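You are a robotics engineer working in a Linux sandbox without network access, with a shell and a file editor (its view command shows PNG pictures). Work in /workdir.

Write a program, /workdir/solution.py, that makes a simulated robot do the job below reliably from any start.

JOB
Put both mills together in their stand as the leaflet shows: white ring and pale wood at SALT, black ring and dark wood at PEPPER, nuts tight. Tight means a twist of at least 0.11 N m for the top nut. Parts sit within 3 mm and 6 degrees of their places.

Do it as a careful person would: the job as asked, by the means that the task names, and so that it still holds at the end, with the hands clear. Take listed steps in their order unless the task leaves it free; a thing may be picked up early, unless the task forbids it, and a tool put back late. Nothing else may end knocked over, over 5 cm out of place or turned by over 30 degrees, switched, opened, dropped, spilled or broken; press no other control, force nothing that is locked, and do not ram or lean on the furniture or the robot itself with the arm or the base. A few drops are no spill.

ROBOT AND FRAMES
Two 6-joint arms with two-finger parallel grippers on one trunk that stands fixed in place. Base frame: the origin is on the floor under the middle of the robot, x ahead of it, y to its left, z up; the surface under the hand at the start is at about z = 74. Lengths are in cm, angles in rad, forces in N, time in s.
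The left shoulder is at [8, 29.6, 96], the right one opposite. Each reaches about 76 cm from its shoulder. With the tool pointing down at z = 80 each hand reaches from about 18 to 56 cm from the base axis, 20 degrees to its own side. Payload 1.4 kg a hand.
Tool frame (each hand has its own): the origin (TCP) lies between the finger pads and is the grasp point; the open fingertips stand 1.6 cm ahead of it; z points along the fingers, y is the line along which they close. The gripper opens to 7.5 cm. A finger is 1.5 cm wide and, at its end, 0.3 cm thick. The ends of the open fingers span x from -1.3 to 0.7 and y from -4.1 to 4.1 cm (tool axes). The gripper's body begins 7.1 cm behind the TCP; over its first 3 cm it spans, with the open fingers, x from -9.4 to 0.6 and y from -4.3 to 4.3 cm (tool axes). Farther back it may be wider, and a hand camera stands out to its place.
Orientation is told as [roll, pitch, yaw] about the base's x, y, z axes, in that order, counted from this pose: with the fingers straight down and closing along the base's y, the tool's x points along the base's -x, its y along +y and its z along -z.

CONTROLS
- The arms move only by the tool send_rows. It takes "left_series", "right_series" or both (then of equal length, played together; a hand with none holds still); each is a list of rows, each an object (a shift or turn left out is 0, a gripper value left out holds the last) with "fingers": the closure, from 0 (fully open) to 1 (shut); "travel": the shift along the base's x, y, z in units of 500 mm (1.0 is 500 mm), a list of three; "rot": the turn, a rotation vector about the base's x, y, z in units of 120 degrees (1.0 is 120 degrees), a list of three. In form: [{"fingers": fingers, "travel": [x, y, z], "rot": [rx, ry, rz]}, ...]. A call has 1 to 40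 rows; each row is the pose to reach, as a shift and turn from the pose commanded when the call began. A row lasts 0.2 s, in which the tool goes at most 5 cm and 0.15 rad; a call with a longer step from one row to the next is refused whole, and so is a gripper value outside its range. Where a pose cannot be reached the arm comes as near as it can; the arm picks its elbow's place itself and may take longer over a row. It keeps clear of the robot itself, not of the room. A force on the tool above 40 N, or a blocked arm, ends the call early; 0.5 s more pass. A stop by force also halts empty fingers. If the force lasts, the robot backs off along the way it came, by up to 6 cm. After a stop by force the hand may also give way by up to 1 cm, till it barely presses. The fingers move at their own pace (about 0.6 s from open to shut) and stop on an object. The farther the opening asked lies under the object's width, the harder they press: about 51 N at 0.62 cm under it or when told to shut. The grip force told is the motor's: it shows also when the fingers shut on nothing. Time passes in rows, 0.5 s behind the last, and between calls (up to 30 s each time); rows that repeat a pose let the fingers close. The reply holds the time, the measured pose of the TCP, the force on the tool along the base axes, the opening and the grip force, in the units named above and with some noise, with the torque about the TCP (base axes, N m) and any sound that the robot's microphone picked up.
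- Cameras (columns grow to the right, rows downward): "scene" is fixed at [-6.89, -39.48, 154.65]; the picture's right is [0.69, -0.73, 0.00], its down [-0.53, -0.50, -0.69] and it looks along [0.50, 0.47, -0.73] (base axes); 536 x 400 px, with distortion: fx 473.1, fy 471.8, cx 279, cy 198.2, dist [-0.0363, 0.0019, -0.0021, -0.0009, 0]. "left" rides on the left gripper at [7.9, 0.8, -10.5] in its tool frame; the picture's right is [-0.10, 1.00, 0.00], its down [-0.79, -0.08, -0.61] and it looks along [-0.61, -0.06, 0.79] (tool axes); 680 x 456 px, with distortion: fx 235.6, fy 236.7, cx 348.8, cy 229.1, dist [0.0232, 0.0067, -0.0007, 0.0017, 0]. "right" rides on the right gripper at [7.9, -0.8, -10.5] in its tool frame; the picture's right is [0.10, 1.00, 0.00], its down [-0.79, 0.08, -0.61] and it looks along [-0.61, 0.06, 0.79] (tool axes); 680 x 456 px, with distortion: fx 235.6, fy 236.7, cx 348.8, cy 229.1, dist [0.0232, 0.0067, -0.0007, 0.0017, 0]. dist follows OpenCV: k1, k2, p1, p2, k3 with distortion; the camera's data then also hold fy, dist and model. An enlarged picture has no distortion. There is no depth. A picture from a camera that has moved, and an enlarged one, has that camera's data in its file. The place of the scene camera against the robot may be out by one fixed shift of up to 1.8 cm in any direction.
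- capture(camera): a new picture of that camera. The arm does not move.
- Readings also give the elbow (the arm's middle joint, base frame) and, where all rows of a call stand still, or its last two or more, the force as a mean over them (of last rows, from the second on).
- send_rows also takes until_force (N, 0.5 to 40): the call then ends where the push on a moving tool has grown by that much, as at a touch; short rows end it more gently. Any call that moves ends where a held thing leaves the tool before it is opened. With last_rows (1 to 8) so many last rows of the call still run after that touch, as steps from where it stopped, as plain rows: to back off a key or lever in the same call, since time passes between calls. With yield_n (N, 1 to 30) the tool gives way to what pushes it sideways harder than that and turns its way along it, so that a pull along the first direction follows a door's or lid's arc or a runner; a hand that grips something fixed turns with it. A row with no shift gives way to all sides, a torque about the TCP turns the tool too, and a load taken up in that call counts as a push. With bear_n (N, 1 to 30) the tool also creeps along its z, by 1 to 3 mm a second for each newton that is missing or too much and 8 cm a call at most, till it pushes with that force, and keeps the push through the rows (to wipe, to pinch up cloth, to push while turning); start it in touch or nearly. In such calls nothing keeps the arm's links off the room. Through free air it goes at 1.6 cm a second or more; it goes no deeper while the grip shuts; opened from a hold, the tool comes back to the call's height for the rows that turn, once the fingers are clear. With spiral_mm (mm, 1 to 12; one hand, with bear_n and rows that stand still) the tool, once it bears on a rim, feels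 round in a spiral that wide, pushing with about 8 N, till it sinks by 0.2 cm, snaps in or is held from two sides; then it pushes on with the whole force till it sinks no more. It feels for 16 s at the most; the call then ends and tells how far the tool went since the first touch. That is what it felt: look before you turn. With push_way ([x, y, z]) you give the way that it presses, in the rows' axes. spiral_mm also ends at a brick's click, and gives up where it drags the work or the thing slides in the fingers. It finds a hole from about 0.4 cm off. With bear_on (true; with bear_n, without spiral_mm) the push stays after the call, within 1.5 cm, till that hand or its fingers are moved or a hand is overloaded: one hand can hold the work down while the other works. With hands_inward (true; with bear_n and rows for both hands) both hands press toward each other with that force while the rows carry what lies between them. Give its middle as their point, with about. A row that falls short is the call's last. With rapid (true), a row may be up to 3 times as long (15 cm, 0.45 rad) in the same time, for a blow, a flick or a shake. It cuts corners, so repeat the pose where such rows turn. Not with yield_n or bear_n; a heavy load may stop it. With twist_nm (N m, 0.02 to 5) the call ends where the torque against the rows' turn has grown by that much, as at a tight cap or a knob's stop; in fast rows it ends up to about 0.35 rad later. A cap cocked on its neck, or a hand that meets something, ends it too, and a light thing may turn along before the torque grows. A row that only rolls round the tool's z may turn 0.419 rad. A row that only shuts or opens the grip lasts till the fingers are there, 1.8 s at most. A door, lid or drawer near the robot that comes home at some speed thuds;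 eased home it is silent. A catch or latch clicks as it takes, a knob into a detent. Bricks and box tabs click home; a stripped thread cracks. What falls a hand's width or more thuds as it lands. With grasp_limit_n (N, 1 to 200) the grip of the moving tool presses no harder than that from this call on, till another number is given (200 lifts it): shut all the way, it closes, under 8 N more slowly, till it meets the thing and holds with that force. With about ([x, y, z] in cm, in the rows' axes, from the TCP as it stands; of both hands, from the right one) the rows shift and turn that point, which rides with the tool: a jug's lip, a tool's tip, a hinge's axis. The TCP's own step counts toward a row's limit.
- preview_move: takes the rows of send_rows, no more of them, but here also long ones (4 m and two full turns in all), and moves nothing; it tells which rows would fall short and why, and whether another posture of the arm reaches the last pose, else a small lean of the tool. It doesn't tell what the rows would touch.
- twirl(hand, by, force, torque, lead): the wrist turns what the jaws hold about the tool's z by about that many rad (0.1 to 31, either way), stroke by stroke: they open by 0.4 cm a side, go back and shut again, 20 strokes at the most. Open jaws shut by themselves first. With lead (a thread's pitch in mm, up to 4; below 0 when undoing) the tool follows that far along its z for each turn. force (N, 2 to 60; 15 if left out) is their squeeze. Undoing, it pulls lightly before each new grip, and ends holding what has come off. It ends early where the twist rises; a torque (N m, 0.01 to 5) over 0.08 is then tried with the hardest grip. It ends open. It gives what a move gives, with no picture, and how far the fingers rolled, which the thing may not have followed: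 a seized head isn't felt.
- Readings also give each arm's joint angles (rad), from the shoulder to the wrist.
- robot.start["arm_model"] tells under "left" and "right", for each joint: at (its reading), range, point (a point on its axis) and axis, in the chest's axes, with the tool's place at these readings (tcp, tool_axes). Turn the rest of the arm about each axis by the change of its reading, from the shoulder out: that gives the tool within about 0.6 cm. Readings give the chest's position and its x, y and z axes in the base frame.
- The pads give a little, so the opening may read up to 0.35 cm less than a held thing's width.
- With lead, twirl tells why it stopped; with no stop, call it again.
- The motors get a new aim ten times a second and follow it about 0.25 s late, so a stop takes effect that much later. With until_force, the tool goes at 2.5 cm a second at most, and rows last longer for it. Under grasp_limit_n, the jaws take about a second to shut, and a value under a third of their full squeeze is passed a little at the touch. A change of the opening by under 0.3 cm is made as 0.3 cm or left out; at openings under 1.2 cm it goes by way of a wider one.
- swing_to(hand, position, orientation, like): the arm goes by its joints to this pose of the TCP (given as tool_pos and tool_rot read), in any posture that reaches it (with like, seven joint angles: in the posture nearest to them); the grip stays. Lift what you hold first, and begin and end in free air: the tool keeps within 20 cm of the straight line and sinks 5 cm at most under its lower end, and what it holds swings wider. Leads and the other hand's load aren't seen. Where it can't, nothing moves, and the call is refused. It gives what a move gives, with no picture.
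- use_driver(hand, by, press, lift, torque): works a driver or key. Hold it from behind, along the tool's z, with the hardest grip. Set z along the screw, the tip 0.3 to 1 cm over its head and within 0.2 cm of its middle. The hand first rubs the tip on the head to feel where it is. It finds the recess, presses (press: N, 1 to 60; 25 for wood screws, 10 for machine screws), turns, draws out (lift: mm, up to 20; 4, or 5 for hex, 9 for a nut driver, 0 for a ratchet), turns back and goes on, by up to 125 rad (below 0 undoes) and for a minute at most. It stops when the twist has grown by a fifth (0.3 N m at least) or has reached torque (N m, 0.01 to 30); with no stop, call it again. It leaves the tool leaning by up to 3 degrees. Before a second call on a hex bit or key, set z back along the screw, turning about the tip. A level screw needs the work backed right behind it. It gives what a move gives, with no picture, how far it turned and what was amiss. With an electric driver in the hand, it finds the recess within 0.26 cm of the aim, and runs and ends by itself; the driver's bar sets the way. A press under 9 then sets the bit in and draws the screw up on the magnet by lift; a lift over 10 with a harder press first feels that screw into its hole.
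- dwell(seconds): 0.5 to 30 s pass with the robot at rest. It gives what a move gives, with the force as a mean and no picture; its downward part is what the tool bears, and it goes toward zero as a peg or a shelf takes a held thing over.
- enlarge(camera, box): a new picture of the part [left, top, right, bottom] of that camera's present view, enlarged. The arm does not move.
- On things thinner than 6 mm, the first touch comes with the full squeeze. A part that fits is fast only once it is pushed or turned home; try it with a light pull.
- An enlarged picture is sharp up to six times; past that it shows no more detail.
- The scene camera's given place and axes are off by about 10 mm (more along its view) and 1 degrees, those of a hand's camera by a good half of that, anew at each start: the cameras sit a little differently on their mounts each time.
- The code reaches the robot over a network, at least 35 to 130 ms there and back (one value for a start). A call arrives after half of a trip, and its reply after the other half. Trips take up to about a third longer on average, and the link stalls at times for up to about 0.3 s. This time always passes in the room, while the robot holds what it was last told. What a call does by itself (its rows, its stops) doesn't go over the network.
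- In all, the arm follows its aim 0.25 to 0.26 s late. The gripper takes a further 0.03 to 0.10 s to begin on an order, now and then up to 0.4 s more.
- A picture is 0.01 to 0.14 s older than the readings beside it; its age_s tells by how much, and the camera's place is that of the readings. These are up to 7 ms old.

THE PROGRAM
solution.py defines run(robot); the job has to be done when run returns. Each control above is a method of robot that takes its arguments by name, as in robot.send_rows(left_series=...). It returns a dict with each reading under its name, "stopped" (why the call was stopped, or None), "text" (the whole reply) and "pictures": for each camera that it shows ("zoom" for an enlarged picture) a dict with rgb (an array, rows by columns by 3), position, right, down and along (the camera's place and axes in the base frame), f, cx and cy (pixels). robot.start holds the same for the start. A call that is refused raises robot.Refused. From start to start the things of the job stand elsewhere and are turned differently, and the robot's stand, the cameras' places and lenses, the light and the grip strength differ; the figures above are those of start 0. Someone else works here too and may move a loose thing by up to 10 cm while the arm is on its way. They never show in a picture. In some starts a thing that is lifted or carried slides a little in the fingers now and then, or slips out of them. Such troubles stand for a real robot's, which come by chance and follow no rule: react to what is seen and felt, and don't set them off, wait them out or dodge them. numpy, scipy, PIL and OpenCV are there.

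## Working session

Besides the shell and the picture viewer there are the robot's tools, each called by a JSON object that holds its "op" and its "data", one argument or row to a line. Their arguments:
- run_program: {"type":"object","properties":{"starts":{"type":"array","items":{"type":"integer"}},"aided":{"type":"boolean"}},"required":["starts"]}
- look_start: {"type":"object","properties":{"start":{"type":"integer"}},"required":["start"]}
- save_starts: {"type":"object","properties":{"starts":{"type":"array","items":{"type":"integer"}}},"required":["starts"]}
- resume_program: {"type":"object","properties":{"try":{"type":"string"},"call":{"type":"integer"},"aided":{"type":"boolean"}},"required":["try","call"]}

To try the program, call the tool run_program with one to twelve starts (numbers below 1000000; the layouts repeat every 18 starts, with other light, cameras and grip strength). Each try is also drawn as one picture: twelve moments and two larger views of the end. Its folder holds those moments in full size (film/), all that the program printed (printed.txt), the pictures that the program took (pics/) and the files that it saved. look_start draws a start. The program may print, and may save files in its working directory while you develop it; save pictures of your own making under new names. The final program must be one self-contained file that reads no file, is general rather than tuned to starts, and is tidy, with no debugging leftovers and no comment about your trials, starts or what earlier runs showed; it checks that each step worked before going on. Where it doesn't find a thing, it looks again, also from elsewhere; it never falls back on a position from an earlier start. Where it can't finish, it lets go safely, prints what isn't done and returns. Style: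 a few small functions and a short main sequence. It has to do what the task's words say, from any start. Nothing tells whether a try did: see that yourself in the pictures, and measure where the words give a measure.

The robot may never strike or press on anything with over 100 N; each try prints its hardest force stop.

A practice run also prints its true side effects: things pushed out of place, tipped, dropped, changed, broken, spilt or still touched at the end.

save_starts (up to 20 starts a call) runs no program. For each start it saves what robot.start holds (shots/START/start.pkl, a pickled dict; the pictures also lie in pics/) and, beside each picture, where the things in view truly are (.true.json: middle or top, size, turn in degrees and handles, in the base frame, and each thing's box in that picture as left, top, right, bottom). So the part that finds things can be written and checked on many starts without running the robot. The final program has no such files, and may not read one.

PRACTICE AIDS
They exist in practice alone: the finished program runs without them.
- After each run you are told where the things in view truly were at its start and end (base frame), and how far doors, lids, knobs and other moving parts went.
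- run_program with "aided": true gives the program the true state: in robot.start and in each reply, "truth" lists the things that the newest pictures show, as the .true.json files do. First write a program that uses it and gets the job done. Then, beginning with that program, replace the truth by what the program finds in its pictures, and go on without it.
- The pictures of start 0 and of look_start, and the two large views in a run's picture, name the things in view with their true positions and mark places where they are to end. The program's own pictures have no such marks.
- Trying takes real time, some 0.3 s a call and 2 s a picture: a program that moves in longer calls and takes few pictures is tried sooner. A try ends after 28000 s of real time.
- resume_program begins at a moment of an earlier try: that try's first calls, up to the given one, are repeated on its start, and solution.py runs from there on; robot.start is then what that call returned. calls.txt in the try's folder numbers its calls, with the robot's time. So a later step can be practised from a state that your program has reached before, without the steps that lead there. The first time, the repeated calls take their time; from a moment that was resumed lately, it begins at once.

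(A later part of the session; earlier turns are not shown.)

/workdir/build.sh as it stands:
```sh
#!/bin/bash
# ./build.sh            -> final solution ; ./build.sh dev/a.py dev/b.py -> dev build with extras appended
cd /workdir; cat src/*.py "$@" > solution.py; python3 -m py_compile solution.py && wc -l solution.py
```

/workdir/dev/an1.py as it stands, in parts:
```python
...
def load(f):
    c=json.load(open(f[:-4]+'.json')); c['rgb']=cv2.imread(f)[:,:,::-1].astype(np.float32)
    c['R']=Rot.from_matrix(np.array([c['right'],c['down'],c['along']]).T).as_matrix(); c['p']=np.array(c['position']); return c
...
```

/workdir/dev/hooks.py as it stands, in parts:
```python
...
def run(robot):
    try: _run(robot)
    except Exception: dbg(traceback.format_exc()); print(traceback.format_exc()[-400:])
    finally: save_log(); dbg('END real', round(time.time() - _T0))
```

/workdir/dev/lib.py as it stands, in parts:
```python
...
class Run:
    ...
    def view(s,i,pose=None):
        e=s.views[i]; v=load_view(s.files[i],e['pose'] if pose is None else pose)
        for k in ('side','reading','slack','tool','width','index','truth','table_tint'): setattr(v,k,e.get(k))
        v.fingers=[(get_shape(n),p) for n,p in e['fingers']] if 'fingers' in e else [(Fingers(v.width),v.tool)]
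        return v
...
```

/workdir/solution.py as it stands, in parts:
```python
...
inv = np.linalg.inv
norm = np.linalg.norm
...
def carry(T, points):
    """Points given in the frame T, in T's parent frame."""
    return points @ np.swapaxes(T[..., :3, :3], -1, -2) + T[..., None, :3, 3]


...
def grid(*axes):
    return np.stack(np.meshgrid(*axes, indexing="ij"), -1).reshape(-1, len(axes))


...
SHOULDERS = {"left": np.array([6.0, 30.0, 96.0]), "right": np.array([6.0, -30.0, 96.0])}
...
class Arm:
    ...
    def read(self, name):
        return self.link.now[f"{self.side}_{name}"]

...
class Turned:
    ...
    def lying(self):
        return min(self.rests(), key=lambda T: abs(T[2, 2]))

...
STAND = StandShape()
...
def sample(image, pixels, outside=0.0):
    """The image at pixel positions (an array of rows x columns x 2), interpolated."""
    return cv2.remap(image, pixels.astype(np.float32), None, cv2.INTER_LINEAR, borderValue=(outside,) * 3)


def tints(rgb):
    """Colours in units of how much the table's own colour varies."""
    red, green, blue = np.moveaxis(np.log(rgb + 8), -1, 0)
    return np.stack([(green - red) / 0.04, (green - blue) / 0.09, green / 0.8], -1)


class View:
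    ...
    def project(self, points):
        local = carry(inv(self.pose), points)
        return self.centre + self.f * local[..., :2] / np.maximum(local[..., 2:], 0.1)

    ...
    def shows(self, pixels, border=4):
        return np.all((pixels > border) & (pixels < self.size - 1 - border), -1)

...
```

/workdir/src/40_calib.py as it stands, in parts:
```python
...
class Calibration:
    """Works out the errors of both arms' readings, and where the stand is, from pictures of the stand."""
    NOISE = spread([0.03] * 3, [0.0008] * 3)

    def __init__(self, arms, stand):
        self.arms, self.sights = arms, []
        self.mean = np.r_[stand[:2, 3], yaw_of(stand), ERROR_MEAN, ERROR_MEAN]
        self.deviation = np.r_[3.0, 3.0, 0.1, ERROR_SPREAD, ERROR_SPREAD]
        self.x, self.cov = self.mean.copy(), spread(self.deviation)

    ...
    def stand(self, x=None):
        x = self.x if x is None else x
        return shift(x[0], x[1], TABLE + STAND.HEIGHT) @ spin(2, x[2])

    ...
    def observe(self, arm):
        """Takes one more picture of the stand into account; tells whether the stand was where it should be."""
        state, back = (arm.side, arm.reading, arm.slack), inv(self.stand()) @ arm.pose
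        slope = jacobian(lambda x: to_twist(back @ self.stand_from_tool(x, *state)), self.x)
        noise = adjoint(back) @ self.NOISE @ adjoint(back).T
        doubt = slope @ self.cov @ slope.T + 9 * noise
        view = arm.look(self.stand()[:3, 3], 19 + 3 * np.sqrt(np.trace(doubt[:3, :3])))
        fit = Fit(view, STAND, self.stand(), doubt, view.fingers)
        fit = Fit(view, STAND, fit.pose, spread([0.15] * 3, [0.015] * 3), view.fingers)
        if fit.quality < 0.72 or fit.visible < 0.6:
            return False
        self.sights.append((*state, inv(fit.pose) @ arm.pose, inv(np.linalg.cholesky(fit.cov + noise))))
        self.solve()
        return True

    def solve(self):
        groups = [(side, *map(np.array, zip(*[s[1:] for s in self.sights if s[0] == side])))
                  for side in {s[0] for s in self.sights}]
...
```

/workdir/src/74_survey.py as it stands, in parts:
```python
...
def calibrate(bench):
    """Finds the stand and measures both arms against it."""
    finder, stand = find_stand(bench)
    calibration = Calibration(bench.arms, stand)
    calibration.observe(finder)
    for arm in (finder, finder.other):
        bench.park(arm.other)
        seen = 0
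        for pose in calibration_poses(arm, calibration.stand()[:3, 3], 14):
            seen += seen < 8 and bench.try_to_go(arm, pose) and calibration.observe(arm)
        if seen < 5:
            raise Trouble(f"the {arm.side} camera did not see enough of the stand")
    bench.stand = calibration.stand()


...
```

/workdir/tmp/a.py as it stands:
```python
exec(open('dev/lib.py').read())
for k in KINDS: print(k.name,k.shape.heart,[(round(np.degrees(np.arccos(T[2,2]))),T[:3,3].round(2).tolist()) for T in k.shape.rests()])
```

```bash
cd /workdir; python3 - <<'E'
def sub(p,a,b):
    s=open(p).read(); assert s.count(a)==1,(p,a,s.count(a)); open(p,'w').write(s.replace(a,b))
sub('src/40_calib.py','''        self.solve()
        return True
''','''        self.solve()
        beside = view.project(carry(fit.pose, grid(np.arange(-15, 16.0), [-10, -9, 9, 10], [-STAND.HEIGHT])))
        self.tints[arm.side] += list(tints(sample(view.rgb, beside[None]))[0, view.shows(beside)])
        return True
''')
sub('src/40_calib.py','''        self.arms, self.sights = arms, []
''','''        self.arms, self.sights, self.tints = arms, [], {side: [] for side in SHOULDERS}
''')
sub('src/40_calib.py','''    """Works out the errors of both arms' readings, and where the stand is, from pictures of the stand."""''','''    """Works out the errors of both arms' readings, and where the stand is, from pictures of the stand. It also
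    collects the table's colours beside it."""''')
sub('src/74_survey.py','''    bench.stand = calibration.stand()
''','''        arm.table_tint = np.median(calibration.tints[arm.side], 0)
    bench.stand = calibration.stand()
''')
E
cat > dev/fake.py <<'E'
"""Kinematic stand-in for the robot: checks that a program runs (no physics, blank pictures, all fits succeed)."""
import pickle,json,numpy as np,sys,os
from scipy.spatial.transform import Rotation as Rot
class Fake:
    class Refused(Exception): pass
    def __init__(s,n):
        s.start=pickle.load(open(f'/workdir/shots/{n}/start.pkl','rb')); s.start['truth']=json.load(open(f'/workdir/shots/{n}/pics/000_scene.true.json'))['things']
        s.r={k:v for k,v in s.start.items() if k!='pictures'}; s.strokes=0; s.r['stopped']=None
    def send_rows(s,left_series=None,right_series=None,**k):
        for h,rows in (('left',left_series),('right',right_series)):
            if not rows: continue
            assert len(rows)<=40
            t=np.array([[0]*3]+[r['travel'] for r in rows])*50; w=Rot.from_rotvec(np.array([[0]*3]+[r['rot'] for r in rows])*np.radians(120))
            assert np.linalg.norm(np.diff(t,axis=0),axis=1).max()<5 and (w[1:]*w[:-1].inv()).magnitude().max()<0.15
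            s.r[h+'_tool_pos']=list(s.r[h+'_tool_pos']+t[-1]); s.r[h+'_tool_rot']=list((w[-1]*Rot.from_euler('xyz',s.r[h+'_tool_rot'])).as_euler('xyz'))
            if 'fingers' in rows[-1]: s.r[h+'_width']=(2.07 if abs(s.r[h+'_width']-3.6)<.01 else s.r[h+'_width']-2.4) if 'grasp_limit_n' in k else 7.5*(1-rows[-1]['fingers'])
            s.r['clock']+=0.2*len(rows)+.5
        s.strokes+='twist_nm' in k
        return dict(s.r,pictures={},stopped='twist' if 'twist_nm' in k and s.strokes%4==0 else None)
    def enlarge(s,camera,box):
        p=dict(s.start['pictures'][camera]); z=680/(box[2]-box[0]); p.update(f=p['f']*z,cx=(p['cx']-box[0])*z,cy=(p['cy']-box[1])*z)
        return dict(s.r,pictures={'zoom':p})
os.makedirs('/workdir/tmp/fake',exist_ok=True); os.chdir('/workdir/tmp/fake'); n=int(sys.argv[1])
g={}; exec(compile(open('/workdir/solution.py').read(),'solution.py','exec'),g); R=Fake(n)
def fit(self,view,shape,T,cov,hiders=()): self.pose,self.cov,self.quality,self.visible=T,cov*.01,.9,1.
g['_fit']=fit; g['lead']=lambda side,q,trend:0*q
st=[t for t in R.start['truth'] if 'stand' in t['name']][0]
def find_stand(b):
    b.mills[0].socket,b.mills[1].socket=g['STAND'].SOCKETS; return b.arms[0],g['upright']([*st['centre'][:2],76],np.radians(st['yaw']))
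g['find_stand']=find_stand; g['Calibration'].solve=lambda s:None
def gather(b,views,fallen):
    if fallen: return
    M=pickle.load(open('/workdir/tmp/maps.pkl','rb'))
    if n in M: b.table,b.leaflet=M[n]
    else: b.table=b.table*0+1; b.leaflet=g['block'](g['shift'](200,0,74),(20,100,27)) if n!=13 else g['block'](g['upright']([73.7,-50.4,87],np.radians(-38)),(10,21.5,14))
    for k in g['KINDS']:
        for i,t in enumerate([t for t in R.start['truth'] if k.name in t['name']]):
            P=g['upright']([*t['centre'][:2],74],np.radians(t['yaw']))
            if t['tilt']>20: P=g['upright']([*t['centre'][:2],0],np.radians(float(sys.argv[2])))@k.shape.lying()
            b.parts.append(g['Part'](k,bool(i) if k in g['COLOURED'] else None,P))
g['gather']=gather; gap=g['gap_under_nut']; g['gap_under_nut']=lambda *a:gap(*a)*0; g['leaflet_in']=lambda bare:g['NO_LEAFLET']
g['Guess'].seen=True
g['run'](R); print('clock',R.r['clock'])
E
./build.sh dev/hooks.py; time python3 dev/fake.py 0; grep -v "^\[.*\]     m\|cal " tmp/fake/log.txt | cut -c1-170 | head -70
```

```text
2032 solution.py
The salt mill is together and tight.
The pepper mill is together and tight.
clock 587.4000000000002
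[   7 p  4    2.7] mount left [-0.  0.  0.] [0.9 0.9 0.9] tint [0.75 2.14 6.41]
[  14 p  8    5.4] mount right [ 0. -0.  0.] [0.9 0.9 0.9] tint [-2.27  2.35  6.32]
[  49 p 25   72.6] CAL stand [53.9 17.4 76. ] 95.0 salt [-5.8  0.6  0. ] truth ([53.9, 17.4, 75.0], 95.0)
[  87 p 49  108.4] SURVEY [('sp', 34.2, 9.6), ('sp', 65.5, 23.5), ('riD', 32.5, -3.5), ('riP', 43.0, 35.9), ('baD', 43.7, 49.2), ('baP', 68.7, 8.8), ('heD', 50.2, 0.6), (
[  87 p 49  108.4] PICK spindle left [65.5 23.5 74. ] angle 40.0 score 5.6 to None
[  95 p 52  117.7]   locate  spindle foot [65.5 23.5 74. ] ax [0. 0.] | err [0. 0. 0.] z 74.0 tilt 0 yaw -20.0 myyaw -20.0
[  99 p 53  121.0]   grip    spindle foot [65.5 23.5 76.5] ax [-0. -0.] | err [-0.   0.   2.5] z 74.0 tilt 0 yaw -20.0 myyaw -20.0 | w 0.5000000000000004 F [0 0 0]
[  99 p 53  121.0] PUT spindle salt [53.81 11.57 76.  ]
[ 100 p 54  121.0]    square [(25, 0.9), (35, 0.9), (45, 0.9), (-35, 0.9), (-25, 0.9)]
[ 100 p 54  121.0]   square  spindle foot [65.5 23.5 76.5] ax [-0. -0.] | err [-0.   0.   2.5] z 74.0 tilt 0 yaw -20.0 myyaw -65.0 | w 0.5000000000000004 F [0 0 0]
[ 102 p 54  128.4]    watch True right [ 55.68 -12.07  93.63]
[ 103 p 55  128.4]   grip    spindle foot [53.89 11.78 78.  ] ax [-0. -0.] | err [-11.61 -11.72   4.  ] z 74.0 tilt 0 yaw -20.0 myyaw -84.7 | w 0.5000000000000004 F [0 0 
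[ 106 p 57  129.1]    gate [53.81 11.57 76.  ] from socket [0. 0.]
[ 108 p 57  130.9]   in      spindle foot [53.58 11.67 75.4 ] ax [ 0.6 -0.3] | err [-11.83 -11.87   1.4 ] z 74.0 tilt 0 yaw -20.0 myyaw -85.0 | w 0.5000000000000004 F [0 
[ 109 p 57  131.8]    lower 1 above -0.30 off [-0. -0.]
[ 114 p 59  134.9]   sits True spindle foot [53.81 11.57 75.2 ] ax [0. 0.] | err [-11.69 -11.93   1.2 ] z 74.0 tilt 0 yaw -20.0 myyaw -85.0
[ 114 p 59  134.9]   put_in True
[ 114 p 59  134.9] PICK spindle left [34.2  9.6 74. ] angle 40.0 score 5.6 to None
[ 122 p 62  148.2]   locate  spindle foot [34.2  9.6 74. ] ax [0. 0.] | err [-0. -0.  0.] z 74.0 tilt 0 yaw -161.0 myyaw -161.0
[ 126 p 63  151.5]   grip    spindle foot [34.2  9.6 76.5] ax [-0.  0.] | err [ 0.  -0.   2.5] z 74.0 tilt 0 yaw -161.0 myyaw -161.0 | w 0.5000000000000004 F [0 0 0]
[ 126 p 63  151.5] PUT spindle pepper [52.8  23.13 76.  ]
[ 127 p 64  151.5]    square [(-26, 0.9), (-16, 0.9), (-6, 0.9), (4, 0.9), (14, 0.9)]
[ 127 p 64  151.5]   square  spindle foot [34.2  9.6 76.5] ax [-0.  0.] | err [ 0.  -0.   2.5] z 74.0 tilt 0 yaw -161.0 myyaw 154.0 | w 0.5000000000000004 F [0 0 0]
[ 129 p 64  161.5]    watch True right [42.14  6.85 92.29]
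[ 130 p 65  161.5]   grip    spindle foot [52.77 22.92 78.  ] ax [-0.  0.] | err [-12.73  -0.58   4.  ] z 74.0 tilt 0 yaw -20.0 myyaw -175.3 | w 0.5000000000000004 F [0 0
[ 133 p 67  162.2]    gate [52.8  23.13 76.  ] from socket [0. 0.]
[ 135 p 67  164.0]   in      spindle foot [52.53 23.15 75.4 ] ax [ 0.8 -0.1] | err [-12.87  -0.36   1.4 ] z 74.0 tilt 0 yaw -20.0 myyaw -175.0 | w 0.5000000000000004 F [0
[ 136 p 67  164.9]    lower 1 above -0.30 off [0. 0.]
[ 141 p 69  168.0]   sits True spindle foot [52.8  23.13 75.2 ] ax [0. 0.] | err [-12.7   -0.37   1.2 ] z 74.0 tilt 0 yaw -20.0 myyaw -175.0
[ 141 p 69  168.0]   put_in True
[ 141 p 69  168.0] PICK ring left [43.  35.9 74. ] angle 45.0 score 5.5 to None
[ 149 p 72  180.7]   locate  ring foot [43.  35.9 74. ] ax [0. 0.] | err [0. 0. 0.] z 74.0 tilt 0 yaw -87.0
[ 153 p 73  184.0]   grip    ring foot [43.  35.9 76.5] ax [-0. -0.] | err [ 0.  -0.   2.5] z 74.0 tilt 0 yaw -87.0 | w 3.65 F [0 0 0]
[ 153 p 73  184.0] PUT ring salt [53.81 11.57 76.  ]
[ 155 p 74  188.5]   grip    ring foot [53.81 11.57 92.4 ] ax [-0.  0.] | err [21.31 15.07 18.4 ] z 74.0 tilt 0 yaw -136.0 | w 3.65 F [0 0 0]
[ 164 p 74  198.0]    lower 8 above -0.30 off [-0. -0.]
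[ 168 p 75  201.1]   sits True ring foot [53.81 11.57 76.3 ] ax [0. 0.] | err [21.31 15.07  2.3 ] z 74.0 tilt 0 yaw -136.0
[ 168 p 75  201.1]   put_in True
[ 168 p 75  201.1] PICK ring left [32.5 -3.5 74. ] angle 45.0 score 5.6 to None
[ 175 p 78  207.3]   locate  ring foot [32.5 -3.5 74. ] ax [ 0. -0.] | err [-0.  0.  0.] z 74.0 tilt 0 yaw -136.0
[ 179 p 79  210.6]   grip    ring foot [32.5 -3.5 76.5] ax [-0.  0.] | err [-0.  -0.   2.5] z 74.0 tilt 0 yaw -136.0 | w 3.65 F [0 0 0]
[ 179 p 79  210.6] PUT ring pepper [52.8  23.13 76.  ]
[ 181 p 80  214.9]   grip    ring foot [52.77 22.92 92.4 ] ax [-0.  0.] | err [  9.77 -12.98  18.4 ] z 74.0 tilt 0 yaw -87.0 | w 3.65 F [0 0 0]
[ 190 p 80  224.4]    lower 8 above -0.30 off [-0.  0.]
[ 194 p 81  227.5]   sits True ring foot [52.8  23.13 76.3 ] ax [0. 0.] | err [  9.8  -12.77   2.3 ] z 74.0 tilt 0 yaw -87.0
[ 194 p 81  227.5]   put_in True
[ 194 p 81  227.5] PICK barrel left [68.7  8.8 74. ] angle 52.0 score 5.1 to None
[ 201 p 84  234.9]   locate  barrel foot [68.7  8.8 74. ] ax [-0.  0.] | err [ 0. -0.  0.] z 74.0 tilt 0 yaw 97.0
[ 205 p 85  238.2]   grip    barrel foot [68.7  8.8 76.5] ax [-0.  0.] | err [-0.   0.   2.5] z 74.0 tilt 0 yaw 97.0 | w 5.1 F [0 0 0]
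[ 205 p 85  238.2] PUT barrel salt [53.81 11.57 76.  ]
[ 207 p 85  246.2]    watch True right [47.2  -4.68 92.61]
[ 208 p 86  246.2]   grip    barrel foot [53.81 11.57 92.4 ] ax [0. 0.] | err [-14.89   2.77  18.4 ] z 74.0 tilt 0 yaw 97.0 | w 5.1 F [0 0 0]
[ 217 p 86  255.7]    lower 8 above 0.00 off [-0. -0.]
[ 220 p 88  256.4]    gate [53.81 11.57 77.9 ] from socket [0. 0.]
[ 222 p 88  258.2]   in      barrel foot [53.6  11.65 77.3 ] ax [ 0.6 -0.3] | err [-15.05   2.83   3.3 ] z 74.0 tilt 0 yaw 97.0 | w 5.1 F [0 0 0]
[ 223 p 88  259.5]    lower 1 above -0.20 off [-0. -0.]
[ 228 p 90  262.6]   sits True barrel foot [53.81 11.57 76.  ] ax [0. 0.] | err [-14.89   2.77   2.  ] z 74.0 tilt 0 yaw 97.0
[ 228 p 90  262.6]   put_in True
[ 228 p 90  262.6] PICK barrel left [43.7 49.2 74. ] angle 45.0 score 5.6 to None
[ 236 p 93  275.3]   locate  barrel foot [43.7 49.2 74. ] ax [ 0. -0.] | err [-0.  0.  0.] z 74.0 tilt 0 yaw -53.0
[ 240 p 94  278.6]   grip    barrel foot [43.7 49.2 76.5] ax [-0. -0.] | err [-0.   0.   2.5] z 74.0 tilt 0 yaw -53.0 | w 5.1 F [0 0 0]
[ 240 p 94  278.6] PUT barrel pepper [52.8  23.13 76.  ]
[ 242 p 94  288.6]    watch True right [46.24  6.88 92.61]
[ 243 p 95  288.6]   grip    barrel foot [52.83 23.33 92.4 ] ax [-0. -0.] | err [-15.87  14.53  18.4 ] z 74.0 tilt 0 yaw 97.0 | w 5.1 F [0 0 0]
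[ 252 p 95  298.1]    lower 8 above 0.00 off [-0. -0.]
[ 255 p 97  298.8]    gate [52.8  23.13 77.9 ] from socket [-0. -0.]
[ 257 p 97  300.6]   in      barrel foot [52.55 23.16 77.3 ] ax [ 0.8 -0.1] | err [-16.08  14.35   3.3 ] z 74.0 tilt 0 yaw 97.0 | w 5.1 F [0 0 0]
[ 258 p 97  301.9]    lower 1 above -0.20 off [-0. -0.]
[ 263 p 99  305.0]   sits True barrel foot [52.8  23.13 76.  ] ax [0. 0.] | err [-15.9   14.33   2.  ] z 74.0 tilt 0 yaw 97.0
[ 263 p 99  305.0]   put_in True
real	0m12.180s
user	0m11.865s
sys	0m0.512s
```

```bash
cd /workdir; for a in "4" "9" "11" "14" "13 90" "13 -90"; do echo "== $a"; python3 dev/fake.py $a | tail -5; grep "PICK\|TROUBLE\|FETCH\|SCREW\|watch False\|replan\|put_in False\|Trace\|Error" tmp/fake/log.txt | grep -v "to None" | cut -c1-170; done
```

```text
== 4
The salt mill is together and tight.
The pepper mill is together and tight.
clock 601.5000000000003
[ 294 p108  355.2] PICK head right [ 75.8 -31.8  74. ] angle 55.0 score 4.6 to [ 62. -30.  74.]
[ 367 p129  448.8] SCREW salt
[ 418 p141  532.1] SCREW pepper
== 9
The salt mill is together and tight.
The pepper mill is together and tight.
clock 648.0000000000007
[ 195 p 81  246.0] FETCH [70.3  2.6 74. ]
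[ 198 p 82  259.0] PICK barrel right [36.4 18.9 74. ] angle 76.0 score 4.8 to [63.54  0.79 74.  ]
[ 378 p131  502.3] SCREW salt
[ 430 p143  585.3] SCREW pepper
== 11
The salt mill is together and tight.
The pepper mill is together and tight.
clock 623.7000000000005
[ 195 p 81  228.8] FETCH [79.7 32.4 74. ]
[ 198 p 82  239.0] PICK barrel left [ 43.1 -25.1  74. ] angle 76.0 score 4.8 to [72.63 39.47 74.  ]
[ 378 p131  476.1] SCREW salt
[ 430 p143  559.1] SCREW pepper
== 14
The salt mill is together and tight.
The pepper mill is together and tight.
clock 614.4000000000002
[ 194 p 81  234.1] FETCH [73.7 -7.2 74. ]
[ 196 p 82  237.6] PICK barrel right [ 53.9 -21.9  74. ] angle 69.0 score 4.8 to [ 68.75 -12.15  74.  ]
[ 374 p131  464.1] SCREW salt
[ 425 p143  545.0] SCREW pepper
== 13 90
The salt mill is together and tight.
The pepper mill is together and tight.
clock 647.7000000000007
[ 194 p 81  228.7] FETCH [ 78.1 -18.1  74. ]
[ 197 p 82  241.3] PICK barrel right [ 66.7 -18.1  74. ] angle 69.0 score 2.8 to [ 68.91 -27.29  74.  ]
[ 221 p 87  275.0] PICK barrel right [ 13.6  -61.32  76.75] angle 110.0 score 4.3 to [ 32.   -52.62  76.75]
[ 393 p135  505.4] SCREW salt
[ 444 p147  589.9] SCREW pepper
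== 13 -90
The salt mill is together and tight.
The pepper mill is together and tight.
clock 638.0000000000007
[ 194 p 81  228.7] FETCH [ 78.1 -18.1  74. ]
[ 197 p 82  241.3] PICK barrel right [ 66.7 -18.1  74. ] angle 69.0 score 2.8 to [ 68.91 -27.29  74.  ]
[ 221 p 87  275.0] PICK barrel right [ 13.6  -52.08  76.75] angle 69.0 score 4.8 to [ 52. -42.  74.]
[ 392 p135  495.7] SCREW salt
[ 443 p147  580.2] SCREW pepper
```

```bash
cd /workdir
./build.sh dev/hooks.py
```

```text
2032 solution.py
```

{"op": "run_program", "data": {
  "starts": [0,2,4,5,8,9,13,14],
  "aided": true
}}

```text
start 0: the program ran to its end; ended at 1179 s after 760 calls; force stops 0; side effects: none; picture: runs/017_start0/film.png
truly, at the start (base frame, cm): mill stand middle [53.9, 17.4, 75.0], turned 95.0 degrees; mill spindle middle [34.2, 9.6, 81.6], turned -161.0 degrees; grinding ring middle [32.5, -3.5, 74.8], turned -136.0 degrees; mill barrel middle [43.7, 49.2, 78.9], turned -53.0 degrees; mill head middle [50.2, 0.6, 76.2], turned -24.0 degrees; mill spindle middle [65.5, 23.5, 81.6], turned -20.0 degrees; grinding ring middle [43.0, 35.9, 74.8], turned -87.0 degrees; mill barrel middle [68.7, 8.8, 78.9], turned 97.0 degrees; mill head middle [37.2, 27.6, 76.2], turned -93.0 degrees; top nut middle [55.3, 39.5, 74.9], turned -169.0 degrees; top nut middle [52.1, -22.0, 74.9], turned 95.0 degrees
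truly, at the end (base frame, cm): mill stand middle [53.9, 17.4, 75.0], turned 95.0 degrees; mill spindle middle [52.8, 23.1, 82.8], turned -87.0 degrees; grinding ring middle [53.8, 11.6, 77.1], turned -86.0 degrees; mill barrel middle [53.9, 11.6, 80.9], turned -99.0 degrees; mill head middle [53.9, 11.6, 87.2], turned -34.0 degrees; mill spindle middle [53.9, 11.6, 82.8], turned -84.0 degrees; grinding ring middle [52.8, 23.2, 77.1], turned -67.0 degrees; mill barrel middle [52.9, 23.1, 80.9], turned 152.0 degrees; mill head middle [52.8, 23.2, 87.2], turned -68.0 degrees; top nut middle [53.9, 11.6, 90.3], turned 161.0 degrees; top nut middle [52.8, 23.1, 90.3], turned -178.0 degrees
Looking again: the ring is not where it was.
The salt mill is together and tight.
The pepper mill is together and tight.

start 2: the program ran to its end; ended at 1074 s after 640 calls; force stops 0; side effects: none; picture: runs/017_start2/film.png
truly, at the start (base frame, cm): mill stand middle [39.6, 5.8, 75.0], turned -13.0 degrees; mill spindle middle [68.6, 30.4, 81.6], turned 48.0 degrees; grinding ring middle [38.7, -8.3, 74.8], turned 75.0 degrees; mill barrel middle [40.6, 51.1, 78.9], turned -111.0 degrees; mill head middle [36.0, -19.6, 76.2], turned -55.0 degrees; mill spindle middle [58.8, -20.0, 81.6], turned -55.0 degrees; grinding ring middle [31.6, 18.9, 74.8], turned -82.0 degrees; mill barrel middle [61.7, 9.3, 78.9], turned 132.0 degrees; mill head middle [58.5, 29.7, 76.2], turned 3.0 degrees; top nut middle [71.4, 37.5, 74.9], turned 27.0 degrees; top nut middle [55.7, -29.8, 74.9], turned -151.0 degrees
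truly, at the end (base frame, cm): mill stand middle [39.6, 5.8, 75.0], turned -13.0 degrees; mill spindle middle [45.4, 5.1, 82.8], turned -15.0 degrees; grinding ring middle [34.1, 7.7, 77.1], turned 85.0 degrees; mill barrel middle [34.1, 7.6, 80.9], turned 173.0 degrees; mill head middle [34.0, 7.6, 87.2], turned -32.0 degrees; mill spindle middle [34.1, 7.6, 82.8], turned 79.0 degrees; grinding ring middle [45.4, 5.1, 77.1], turned -93.0 degrees; mill barrel middle [45.4, 5.1, 80.9], turned 91.0 degrees; mill head middle [45.4, 5.1, 87.2], turned -46.0 degrees; top nut middle [45.4, 5.1, 90.3], turned -19.0 degrees; top nut middle [34.1, 7.6, 90.3], turned -108.0 degrees
The salt mill is together and tight.
The pepper mill is together and tight.

start 4: the program ran to its end; ended at 632 s after 454 calls; force stops 0; side effects: none; picture: runs/017_start4/film.png
truly, at the start (base frame, cm): mill stand middle [56.9, 5.7, 75.0], turned -90.0 degrees; mill spindle middle [42.8, 35.9, 81.6], turned 163.0 degrees; grinding ring middle [43.7, -11.1, 74.8], turned 70.0 degrees; mill barrel middle [67.1, 34.1, 78.9], turned -117.0 degrees; mill head middle [75.8, -31.8, 76.2], turned 75.0 degrees; mill spindle middle [44.9, -26.4, 81.6], turned 103.0 degrees; grinding ring middle [49.2, 32.6, 74.8], turned -155.0 degrees; mill barrel middle [41.4, 13.9, 78.9], turned -104.0 degrees; mill head middle [49.9, 51.1, 76.2], turned -148.0 degrees; top nut middle [59.3, 20.3, 74.9], turned 115.0 degrees; top nut middle [52.6, -25.6, 74.9], turned -62.0 degrees
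truly, at the end (base frame, cm): mill stand middle [56.9, 5.7, 75.0], turned -90.0 degrees; mill spindle middle [57.5, 11.5, 82.8], turned -180.0 degrees; grinding ring middle [57.5, 11.5, 77.1], turned 91.0 degrees; mill barrel middle [57.5, 11.5, 80.9], turned -154.0 degrees; mill head middle [75.8, -31.8, 76.2], turned 75.0 degrees; mill spindle middle [57.4, -0.1, 82.8], turned 90.0 degrees; grinding ring middle [57.4, 0.0, 77.1], turned -177.0 degrees; mill barrel middle [57.4, 0.1, 80.9], turned -127.0 degrees; mill head middle [49.9, 51.1, 76.2], turned -148.0 degrees; top nut middle [59.3, 20.3, 74.9], turned 115.0 degrees; top nut middle [52.6, -25.6, 74.9], turned -62.0 degrees
Looking again: no head for the salt mill is within reach.
Looking again: no head for the salt mill is within reach.
Looking again: no head for the salt mill is within reach.
The salt mill lacks: head, nut, tightening.
The pepper mill lacks: head, nut, tightening.

start 5: the program ran to its end; ended at 1182 s after 729 calls; force stops 0; side effects: none; picture: runs/017_start5/film.png
truly, at the start (base frame, cm): mill stand middle [46.3, 6.1, 75.0], turned 168.0 degrees; mill spindle middle [61.5, -6.2, 81.6], turned -88.0 degrees; grinding ring middle [29.7, -2.9, 74.8], turned -74.0 degrees; mill barrel middle [49.9, 39.6, 78.9], turned -132.0 degrees; mill head middle [64.7, 8.9, 76.2], turned -74.0 degrees; mill spindle middle [64.0, -16.7, 81.6], turned -164.0 degrees; grinding ring middle [29.4, 11.7, 74.8], turned 82.0 degrees; mill barrel middle [49.4, -10.7, 78.9], turned -28.0 degrees; mill head middle [49.7, 29.7, 76.2], turned -33.0 degrees; top nut middle [60.2, 31.9, 74.9], turned 139.0 degrees; top nut middle [47.8, -36.1, 74.9], turned 105.0 degrees
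truly, at the end (base frame, cm): mill stand middle [46.3, 6.1, 75.0], turned 168.0 degrees; grinding ring middle [51.8, 4.3, 77.1], turned -104.0 degrees; mill barrel middle [51.8, 4.2, 80.9], turned 154.0 degrees; mill head middle [51.8, 4.3, 87.2], turned -73.0 degrees; mill spindle middle [51.9, 4.3, 82.8], turned 166.0 degrees; grinding ring middle [40.6, 6.8, 77.1], turned 54.0 degrees; mill barrel middle [40.7, 6.8, 80.9], turned -5.0 degrees; mill head middle [40.6, 6.8, 87.2], turned -68.0 degrees; top nut middle [51.9, 4.3, 90.3], turned 107.0 degrees; top nut middle [40.6, 6.8, 90.3], turned 168.0 degrees
Looking again: the barrel is not where it was.
The salt mill is together and tight.
The pepper mill is together and tight.

start 8: the program ran to its end; ended at 263 s after 174 calls; force stops 0; side effects: none; picture: runs/017_start8/film.png
truly, at the start (base frame, cm): mill stand middle [54.0, 2.2, 75.0], turned -41.0 degrees; mill spindle middle [49.3, 18.1, 81.6], turned 61.0 degrees; grinding ring middle [35.4, -3.1, 74.8], turned -97.0 degrees; mill barrel middle [54.4, 25.9, 78.9], turned 109.0 degrees; mill head middle [34.2, 13.4, 76.2], turned 78.0 degrees; mill spindle middle [64.2, 26.3, 81.6], turned -110.0 degrees; grinding ring middle [26.8, 16.6, 74.8], turned -65.0 degrees; mill barrel middle [54.2, -31.8, 78.9], turned -160.0 degrees; mill head middle [43.0, 37.1, 76.2], turned 151.0 degrees; top nut middle [70.5, 38.7, 74.9], turned -10.0 degrees; top nut middle [59.0, -18.7, 74.9], turned -114.0 degrees
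truly, at the end (base frame, cm): mill stand middle [54.0, 2.2, 75.0], turned -41.0 degrees; mill spindle middle [49.3, 18.1, 81.6], turned 61.0 degrees; grinding ring middle [35.4, -3.1, 74.8], turned -97.0 degrees; mill barrel middle [54.4, 25.9, 78.9], turned 109.0 degrees; mill head middle [34.2, 13.4, 76.2], turned 78.0 degrees; mill spindle middle [64.2, 26.3, 81.6], turned -110.0 degrees; grinding ring middle [26.8, 16.6, 74.8], turned -65.0 degrees; mill barrel middle [54.2, -31.8, 78.9], turned -160.0 degrees; mill head middle [43.0, 37.1, 76.2], turned 151.0 degrees; top nut middle [70.5, 38.7, 74.9], turned -10.0 degrees; top nut middle [59.0, -18.7, 74.9], turned -114.0 degrees
Looking again: the right arm did not get through.
Looking again: the right arm did not get through.
Looking again: the right arm did not get through.
The salt mill lacks: spindle, ring, barrel, head, nut, tightening.
The pepper mill lacks: spindle, ring, barrel, head, nut, tightening.

start 9: the program ran to its end; ended at 1179 s after 721 calls; force stops 0; side effects: none; picture: runs/017_start9/film.png
truly, at the start (base frame, cm): mill stand middle [50.5, 11.2, 75.0], turned -89.0 degrees; mill spindle middle [35.8, 26.9, 81.6], turned -131.0 degrees; grinding ring middle [42.3, -8.4, 74.8], turned 77.0 degrees; mill barrel middle [64.2, 11.3, 78.9], turned -146.0 degrees; mill head middle [67.9, -7.3, 76.2], turned 72.0 degrees; mill spindle middle [52.9, -11.7, 81.6], turned 160.0 degrees; grinding ring middle [55.7, 33.4, 74.8], turned 25.0 degrees; mill barrel middle [36.4, 18.9, 78.9], turned 140.0 degrees; mill head middle [43.7, 49.5, 76.2], turned 77.0 degrees; top nut middle [44.6, 25.9, 74.9], turned -134.0 degrees; top nut middle [70.3, 2.6, 74.9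], turned -80.0 degrees
truly, at the end (base frame, cm): mill stand middle [50.5, 11.2, 75.0], turned -89.0 degrees; mill spindle middle [51.1, 17.1, 82.8], turned -91.0 degrees; grinding ring middle [51.1, 17.1, 77.1], turned 85.0 degrees; mill barrel middle [51.1, 17.2, 80.9], turned 177.0 degrees; mill head middle [51.1, 17.1, 87.2], turned 96.0 degrees; mill spindle middle [51.2, 5.5, 82.8], turned 179.0 degrees; grinding ring middle [51.2, 5.5, 77.1], turned 1.0 degrees; mill barrel middle [51.3, 5.5, 80.9], turned 124.0 degrees; mill head middle [51.2, 5.5, 87.2], turned 20.0 degrees; top nut middle [51.1, 17.1, 90.3], turned -91.0 degrees; top nut middle [51.2, 5.5, 90.3], turned -77.0 degrees
The salt mill is together and tight.
The pepper mill is together and tight.

start 13: the program ran to its end; ended at 527 s after 338 calls; force stops 0; side effects: none; picture: runs/017_start13/film.png
truly, at the start (base frame, cm): mill stand middle [46.1, -23.1, 75.0], turned 125.0 degrees; mill spindle middle [40.3, -33.6, 81.6], turned 88.0 degrees; grinding ring middle [28.5, -17.1, 74.8], turned -19.0 degrees; mill barrel middle [66.7, -18.1, 78.9], turned 173.0 degrees; mill head middle [41.6, -49.4, 76.2], turned -112.0 degrees; mill spindle middle [22.7, -45.0, 81.6], turned 54.0 degrees; grinding ring middle [47.4, 1.8, 74.8], turned 100.0 degrees; mill barrel middle [13.6, -56.7, 76.5], turned -174.0 degrees; mill head middle [56.6, -8.6, 76.2], turned -67.0 degrees; top nut middle [78.1, -18.1, 74.9], turned -116.0 degrees; top nut middle [46.8, -62.8, 74.9], turned -135.0 degrees; mills leaflet middle [73.7, -50.4, 87.3], turned -128.0 degrees
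truly, at the end (base frame, cm): mill stand middle [46.1, -23.1, 75.0], turned 125.0 degrees; mill spindle middle [49.0, -28.2, 82.8], turned 125.0 degrees; grinding ring middle [49.0, -28.3, 77.1], turned -84.0 degrees; mill barrel middle [66.7, -18.1, 78.9], turned 173.0 degrees; mill head middle [41.6, -49.4, 76.2], turned -112.0 degrees; mill spindle middle [42.4, -18.7, 82.8], turned -144.0 degrees; grinding ring middle [42.3, -18.6, 77.1], turned 82.0 degrees; mill barrel middle [13.6, -56.7, 76.5], turned -174.0 degrees; mill head middle [56.6, -8.6, 76.2], turned -67.0 degrees; top nut middle [78.1, -18.1, 74.9], turned -116.0 degrees; top nut middle [46.8, -62.8, 74.9], turned -135.0 degrees
Looking again: no ring for the pepper mill is within reach.
Looking again: no ring for the pepper mill is within reach.
Looking again: no ring for the pepper mill is within reach.
The salt mill lacks: barrel, head, nut, tightening.
The pepper mill lacks: barrel, head, nut, tightening.

start 14: the program ran to its end; ended at 698 s after 489 calls; force stops 0; side effects: none; picture: runs/017_start14/film.png
truly, at the start (base frame, cm): mill stand middle [59.7, 3.6, 75.0], turned -93.0 degrees; mill spindle middle [50.2, 35.7, 81.6], turned 146.0 degrees; grinding ring middle [46.3, -8.1, 74.8], turned 45.0 degrees; mill barrel middle [57.9, 30.7, 78.9], turned 108.0 degrees; mill head middle [36.8, -24.1, 76.2], turned 133.0 degrees; mill spindle middle [37.5, 10.3, 81.6], turned -143.0 degrees; grinding ring middle [43.9, 21.9, 74.8], turned 102.0 degrees; mill barrel middle [53.9, -21.9, 78.9], turned -18.0 degrees; mill head middle [34.1, 18.8, 76.2], turned -27.0 degrees; top nut middle [45.6, 30.0, 74.9], turned -172.0 degrees; top nut middle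 [73.7, -7.2, 74.9], turned -147.0 degrees
truly, at the end (base frame, cm): mill stand middle [59.7, 3.6, 75.0], turned -93.0 degrees; mill spindle middle [60.6, 9.3, 82.8], turned 177.0 degrees; grinding ring middle [59.9, -2.2, 77.1], turned 53.0 degrees; mill barrel middle [59.8, -2.2, 80.9], turned 91.0 degrees; mill head middle [59.9, -2.2, 87.2], turned 115.0 degrees; mill spindle middle [59.9, -2.2, 82.8], turned 176.0 degrees; grinding ring middle [60.5, 9.4, 77.1], turned 87.0 degrees; mill barrel middle [60.6, 9.3, 80.9], turned 5.0 degrees; mill head middle [34.1, 18.8, 76.2], turned -27.0 degrees; top nut middle [45.6, 30.0, 74.9], turned -172.0 degrees; top nut middle [69.5, -11.1, 74.9], turned -166.0 degrees
Looking again: the head is not where it was.
Looking again: the head is not where it was.
Looking again: the left arm did not get through.
The salt mill lacks: nut, tightening.
The pepper mill lacks: head, nut, tightening.
```

```bash
cd /workdir; for s in 4 8 13 14; do echo "== $s"; grep "CAL\|SURVEY\|TROUBLE\|STOPPED\|TEXT\|END\|FETCH\|STOCK" runs/017_start$s/log.txt | cut -c1-330; done
```

```text
== 4
[  63 p 33  117.4] CAL stand [57.05  5.82 76.  ] -89.7 salt [-5.8  0.6  0. ] truth ([56.9, 5.7, 75.0], -90.0)
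[ 101 p 57  157.9] SURVEY [('heD', 50.4, 51.2), ('nu', 59.2, 20.5), ('sp', 42.7, 36.1), ('riP', 43.8, -11.1), ('baD', 41.5, 14.0), ('sp', 45.1, -26.4), ('riD', 49.2, 32.8), ('baP', 67.4, 34.1), ('nu', 52.8, -25.6), ('heP', 76.8, -31.6)] missing [] leaflet True
[ 323 p109  434.9] TROUBLE no head for the salt mill is within reach @ ['add_part']
[ 365 p134  494.1] STOCK salt 3 -> 3
[ 367 p135  499.8] STOCK pepper 3 -> 3
[ 367 p135  499.8] SURVEY [('sp', 57.6, 11.6), ('riP', 57.6, 11.6), ('baP', 57.6, 11.6), ('sp', 57.7, 0.0), ('riD', 57.7, 0.0), ('baD', 57.7, 0.0), ('nu', 52.9, -25.7), ('heD', 50.4, 51.2), ('nu', 59.4, 20.4), ('heP', 76.7, -31.4)] missing [] leaflet True
[ 367 p135  499.8] TROUBLE no head for the salt mill is within reach @ ['add_part']
[ 408 p160  555.5] STOCK salt 3 -> 3
[ 410 p161  559.3] STOCK pepper 3 -> 3
[ 410 p161  559.3] SURVEY [('sp', 57.6, 11.6), ('riP', 57.6, 11.6), ('baP', 57.6, 11.6), ('sp', 57.7, 0.0), ('riD', 57.7, 0.0), ('baD', 57.7, 0.0), ('nu', 53.2, -25.3), ('heD', 50.3, 51.2), ('nu', 59.3, 20.5), ('heP', 76.6, -31.5)] missing [] leaflet True
[ 410 p161  559.3] TROUBLE no head for the salt mill is within reach @ ['add_part']
[ 451 p186  614.0] STOCK salt 3 -> 3
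[ 453 p187  617.9] STOCK pepper 3 -> 3
[ 453 p187  617.9] SURVEY [('sp', 57.6, 11.6), ('riP', 57.6, 11.6), ('baP', 57.6, 11.6), ('sp', 57.7, 0.0), ('riD', 57.7, 0.0), ('baD', 57.7, 0.0), ('nu', 53.6, -25.3), ('heD', 50.3, 51.2), ('nu', 59.3, 20.5), ('heP', 77.2, -31.6)] missing [] leaflet True
[ 453 p187  617.9] TROUBLE no head for the salt mill is within reach @ ['add_part']
[ 454 p187  631.7] END real 725
== 8
[  69 p 37  133.6] CAL stand [54.    1.62 76.  ] -40.9 salt [-5.8  0.6  0. ] truth ([54.0, 2.2, 75.0], -41.0)
[  93 p 51  164.0] TEXT right hand out of reach, approached as far as the arm can: row 1 (row 1: joint 4 at its end (1 is at the shoulder); short by 2.1 cm and 0.035 rad)
[  95 p 51  166.0] TEXT right hand out of reach, approached as far as the arm can: row 2 (row 2: joint 4 at its end (1 is at the shoulder); short by 1.9 cm and 0.035 rad)
[  95 p 51  166.0] TROUBLE the right arm did not get through @ ['survey', 'glance', 'go']
[ 119 p 65  194.9] TEXT right hand out of reach, approached as far as the arm can: row 2 (row 2: joint 4 at its end (1 is at the shoulder); short by 1.0 cm and 0.017 rad)
[ 121 p 65  196.8] TEXT right hand out of reach, approached as far as the arm can: row 2 (row 2: joint 4 at its end (1 is at the shoulder); short by 2.8 cm and 0.052 rad)
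[ 121 p 65  196.8] TROUBLE the right arm did not get through @ ['survey', 'glance', 'go']
[ 145 p 79  225.9] TEXT right hand out of reach, approached as far as the arm can: row 1 (row 1: joint 4 at its end (1 is at the shoulder); short by 3.2 cm and 0.052 rad)
[ 147 p 79  228.0] TEXT right hand out of reach, approached as far as the arm can: row 2 (row 2: joint 4 at its end (1 is at the shoulder); short by 1.9 cm and 0.035 rad)
[ 147 p 79  228.0] TROUBLE the right arm did not get through @ ['survey', 'glance', 'go']
[ 171 p 93  257.0] TEXT right hand out of reach, approached as far as the arm can: row 2 (row 2: joint 4 at its end (1 is at the shoulder); short by 2.0 cm and 0.035 rad)
[ 173 p 93  259.0] TEXT right hand out of reach, approached as far as the arm can: row 2 (row 2: joint 4 at its end (1 is at the shoulder); short by 2.6 cm and 0.052 rad)
[ 173 p 93  259.0] TROUBLE the right arm did not get through @ ['survey', 'glance', 'go']
[ 174 p 93  263.2] END real 271
== 13
[  57 p 30   93.2] CAL stand [ 46.53 -23.54  76.  ] 124.7 salt [-5.8  0.6  0. ] truth ([46.1, -23.1, 75.0], 125.0)
[  95 p 54  134.6] SURVEY [('riP', 28.9, -17.6), ('riD', 47.3, 0.8), ('sp', 23.0, -45.5), ('sp', 40.6, -34.1), ('heD', 57.3, -9.3), ('heP', 41.8, -49.9), ('baP', 67.4, -18.5), ('nu', 79.0, -18.4), ('nu', 55.7, -9.2, 'tilt', 125), ('baD', 14.3, -62.1, 'tilt', 91)] missing [] leaflet True
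[ 181 p 80  271.2] TROUBLE no ring for the pepper mill is within reach @ ['add_part']
[ 221 p105  324.5] STOCK salt 2 -> 2
[ 223 p106  332.2] STOCK pepper 1 -> 1
[ 223 p106  332.2] SURVEY [('sp', 49.3, -28.7), ('riP', 49.3, -28.7), ('sp', 42.7, -19.1), ('riD', 46.2, 0.0), ('heD', 57.5, -9.2), ('heP', 41.8, -49.9), ('baP', 67.5, -18.6), ('nu', 78.9, -18.6), ('nu', 47.1, 1.5, 'tilt', 127), ('baD', 14.3, -61.9, 'tilt', 92)] missing [] leaflet True
[ 223 p106  332.2] TROUBLE no ring for the pepper mill is within reach @ ['add_part']
[ 263 p131  393.8] STOCK salt 2 -> 2
[ 265 p132  401.5] STOCK pepper 1 -> 1
[ 265 p132  401.5] SURVEY [('sp', 49.3, -28.7), ('riP', 49.3, -28.7), ('sp', 42.7, -19.1), ('riD', 46.3, 0.1), ('nu', 46.6, -63.1), ('heD', 57.5, -9.3), ('heP', 41.6, -49.8), ('baP', 67.4, -18.7), ('nu', 78.9, -18.6), ('baD', 14.3, -61.9, 'tilt', 91)] missing [] leaflet True
[ 265 p132  401.5] TROUBLE no ring for the pepper mill is within reach @ ['add_part']
[ 305 p157  459.6] STOCK salt 2 -> 2
[ 307 p158  467.1] STOCK pepper 1 -> 1
[ 307 p158  467.1] SURVEY [('sp', 49.3, -28.7), ('riP', 49.3, -28.7), ('sp', 42.7, -19.1), ('riD', 47.7, 1.1), ('nu', 46.8, -63.2), ('heD', 57.3, -9.3), ('heP', 41.7, -49.9), ('baP', 67.4, -18.7), ('nu', 78.8, -18.6), ('baD', 14.3, -62.0, 'tilt', 91)] missing [] leaflet True
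[ 334 p164  510.2] FETCH [ 78.8  -18.65  74.01]
[ 337 p165  522.1] TROUBLE the nut is out of reach @ ['fetch']
[ 338 p165  526.5] END real 607
== 14
[  61 p 32  110.7] CAL stand [59.    4.07 76.  ] -93.1 salt [5.8 0.6 0. ] truth ([59.7, 3.6, 75.0], -93.0)
[  66 p 34  119.7] TEXT left hand out of reach, approached as far as the arm can: row 6 (row 6: joint 4 at its end (1 is at the shoulder); short by 1.1 cm and 0.017 rad)
[  77 p 40  129.1] TEXT left hand out of reach, approached as far as the arm can: row 6 (row 6: joint 4 at its end (1 is at the shoulder); short by 1.1 cm and 0.017 rad)
[ 103 p 56  153.0] SURVEY [('baP', 57.2, 31.1), ('heD', 33.7, 19.1), ('baD', 53.9, -21.3), ('sp', 36.9, 10.5), ('riP', 46.2, -7.5), ('heP', 36.7, -23.6), ('riD', 43.3, 22.2), ('nu', 44.8, 30.4), ('sp', 49.5, 36.2), ('nu', 73.1, -6.4)] missing [] leaflet True
[ 226 p 88  325.2] FETCH [73.1  -6.4  74.05]
[ 376 p122  534.6] TROUBLE the head is not where it was @ ['add_part', 'pick_up', 'locate']
[ 381 p124  546.6] TEXT left hand out of reach, approached as far as the arm can: row 5 (row 5: joint 4 at its end (1 is at the shoulder); short by 1.3 cm and 0.017 rad)
[ 392 p130  555.6] TEXT left hand out of reach, approached as far as the arm can: row 6 (row 6: joint 4 at its end (1 is at the shoulder); short by 3.1 cm and 0.052 rad)
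[ 420 p147  587.5] STOCK salt 4 -> 4
[ 423 p148  599.6] STOCK pepper 3 -> 3
[ 423 p148  599.6] SURVEY [('sp', 59.3, -1.8), ('riP', 59.3, -1.8), ('baP', 59.3, -1.8), ('heP', 59.3, -1.8), ('sp', 59.9, 9.8), ('riD', 59.9, 9.8), ('baD', 59.9, 9.8), ('heD', 33.5, 19.4), ('nu', 44.9, 30.5), ('nu', 69.0, -10.4)] missing [] leaflet True
[ 426 p149  606.1] TROUBLE the head is not where it was @ ['add_part', 'pick_up', 'locate']
[ 440 p157  625.2] TEXT left hand out of reach, approached as far as the arm can: row 3 (row 3: joint 4 at its end (1 is at the shoulder); short by 2.0 cm and 0.035 rad)
[ 442 p157  627.8] TEXT left hand out of reach, approached as far as the arm can: row 6 (row 6: joint 4 at its end (1 is at the shoulder); short by 1.0 cm and 0.017 rad)
[ 442 p157  627.8] TROUBLE the left arm did not get through @ ['survey', 'glance', 'go']
[ 482 p182  673.2] STOCK salt 4 -> 4
[ 485 p183  685.4] STOCK pepper 3 -> 3
[ 485 p183  685.4] SURVEY [('sp', 59.3, -1.8), ('riP', 59.3, -1.8), ('baP', 59.3, -1.8), ('heP', 59.3, -1.8), ('sp', 59.9, 9.8), ('riD', 59.9, 9.8), ('baD', 59.9, 9.8), ('heD', 33.5, 19.5), ('nu', 44.8, 30.5), ('nu', 69.2, -10.5)] missing [] leaflet True
[ 488 p184  692.0] TROUBLE the head is not where it was @ ['add_part', 'pick_up', 'locate']
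[ 489 p184  698.1] END real 766
```

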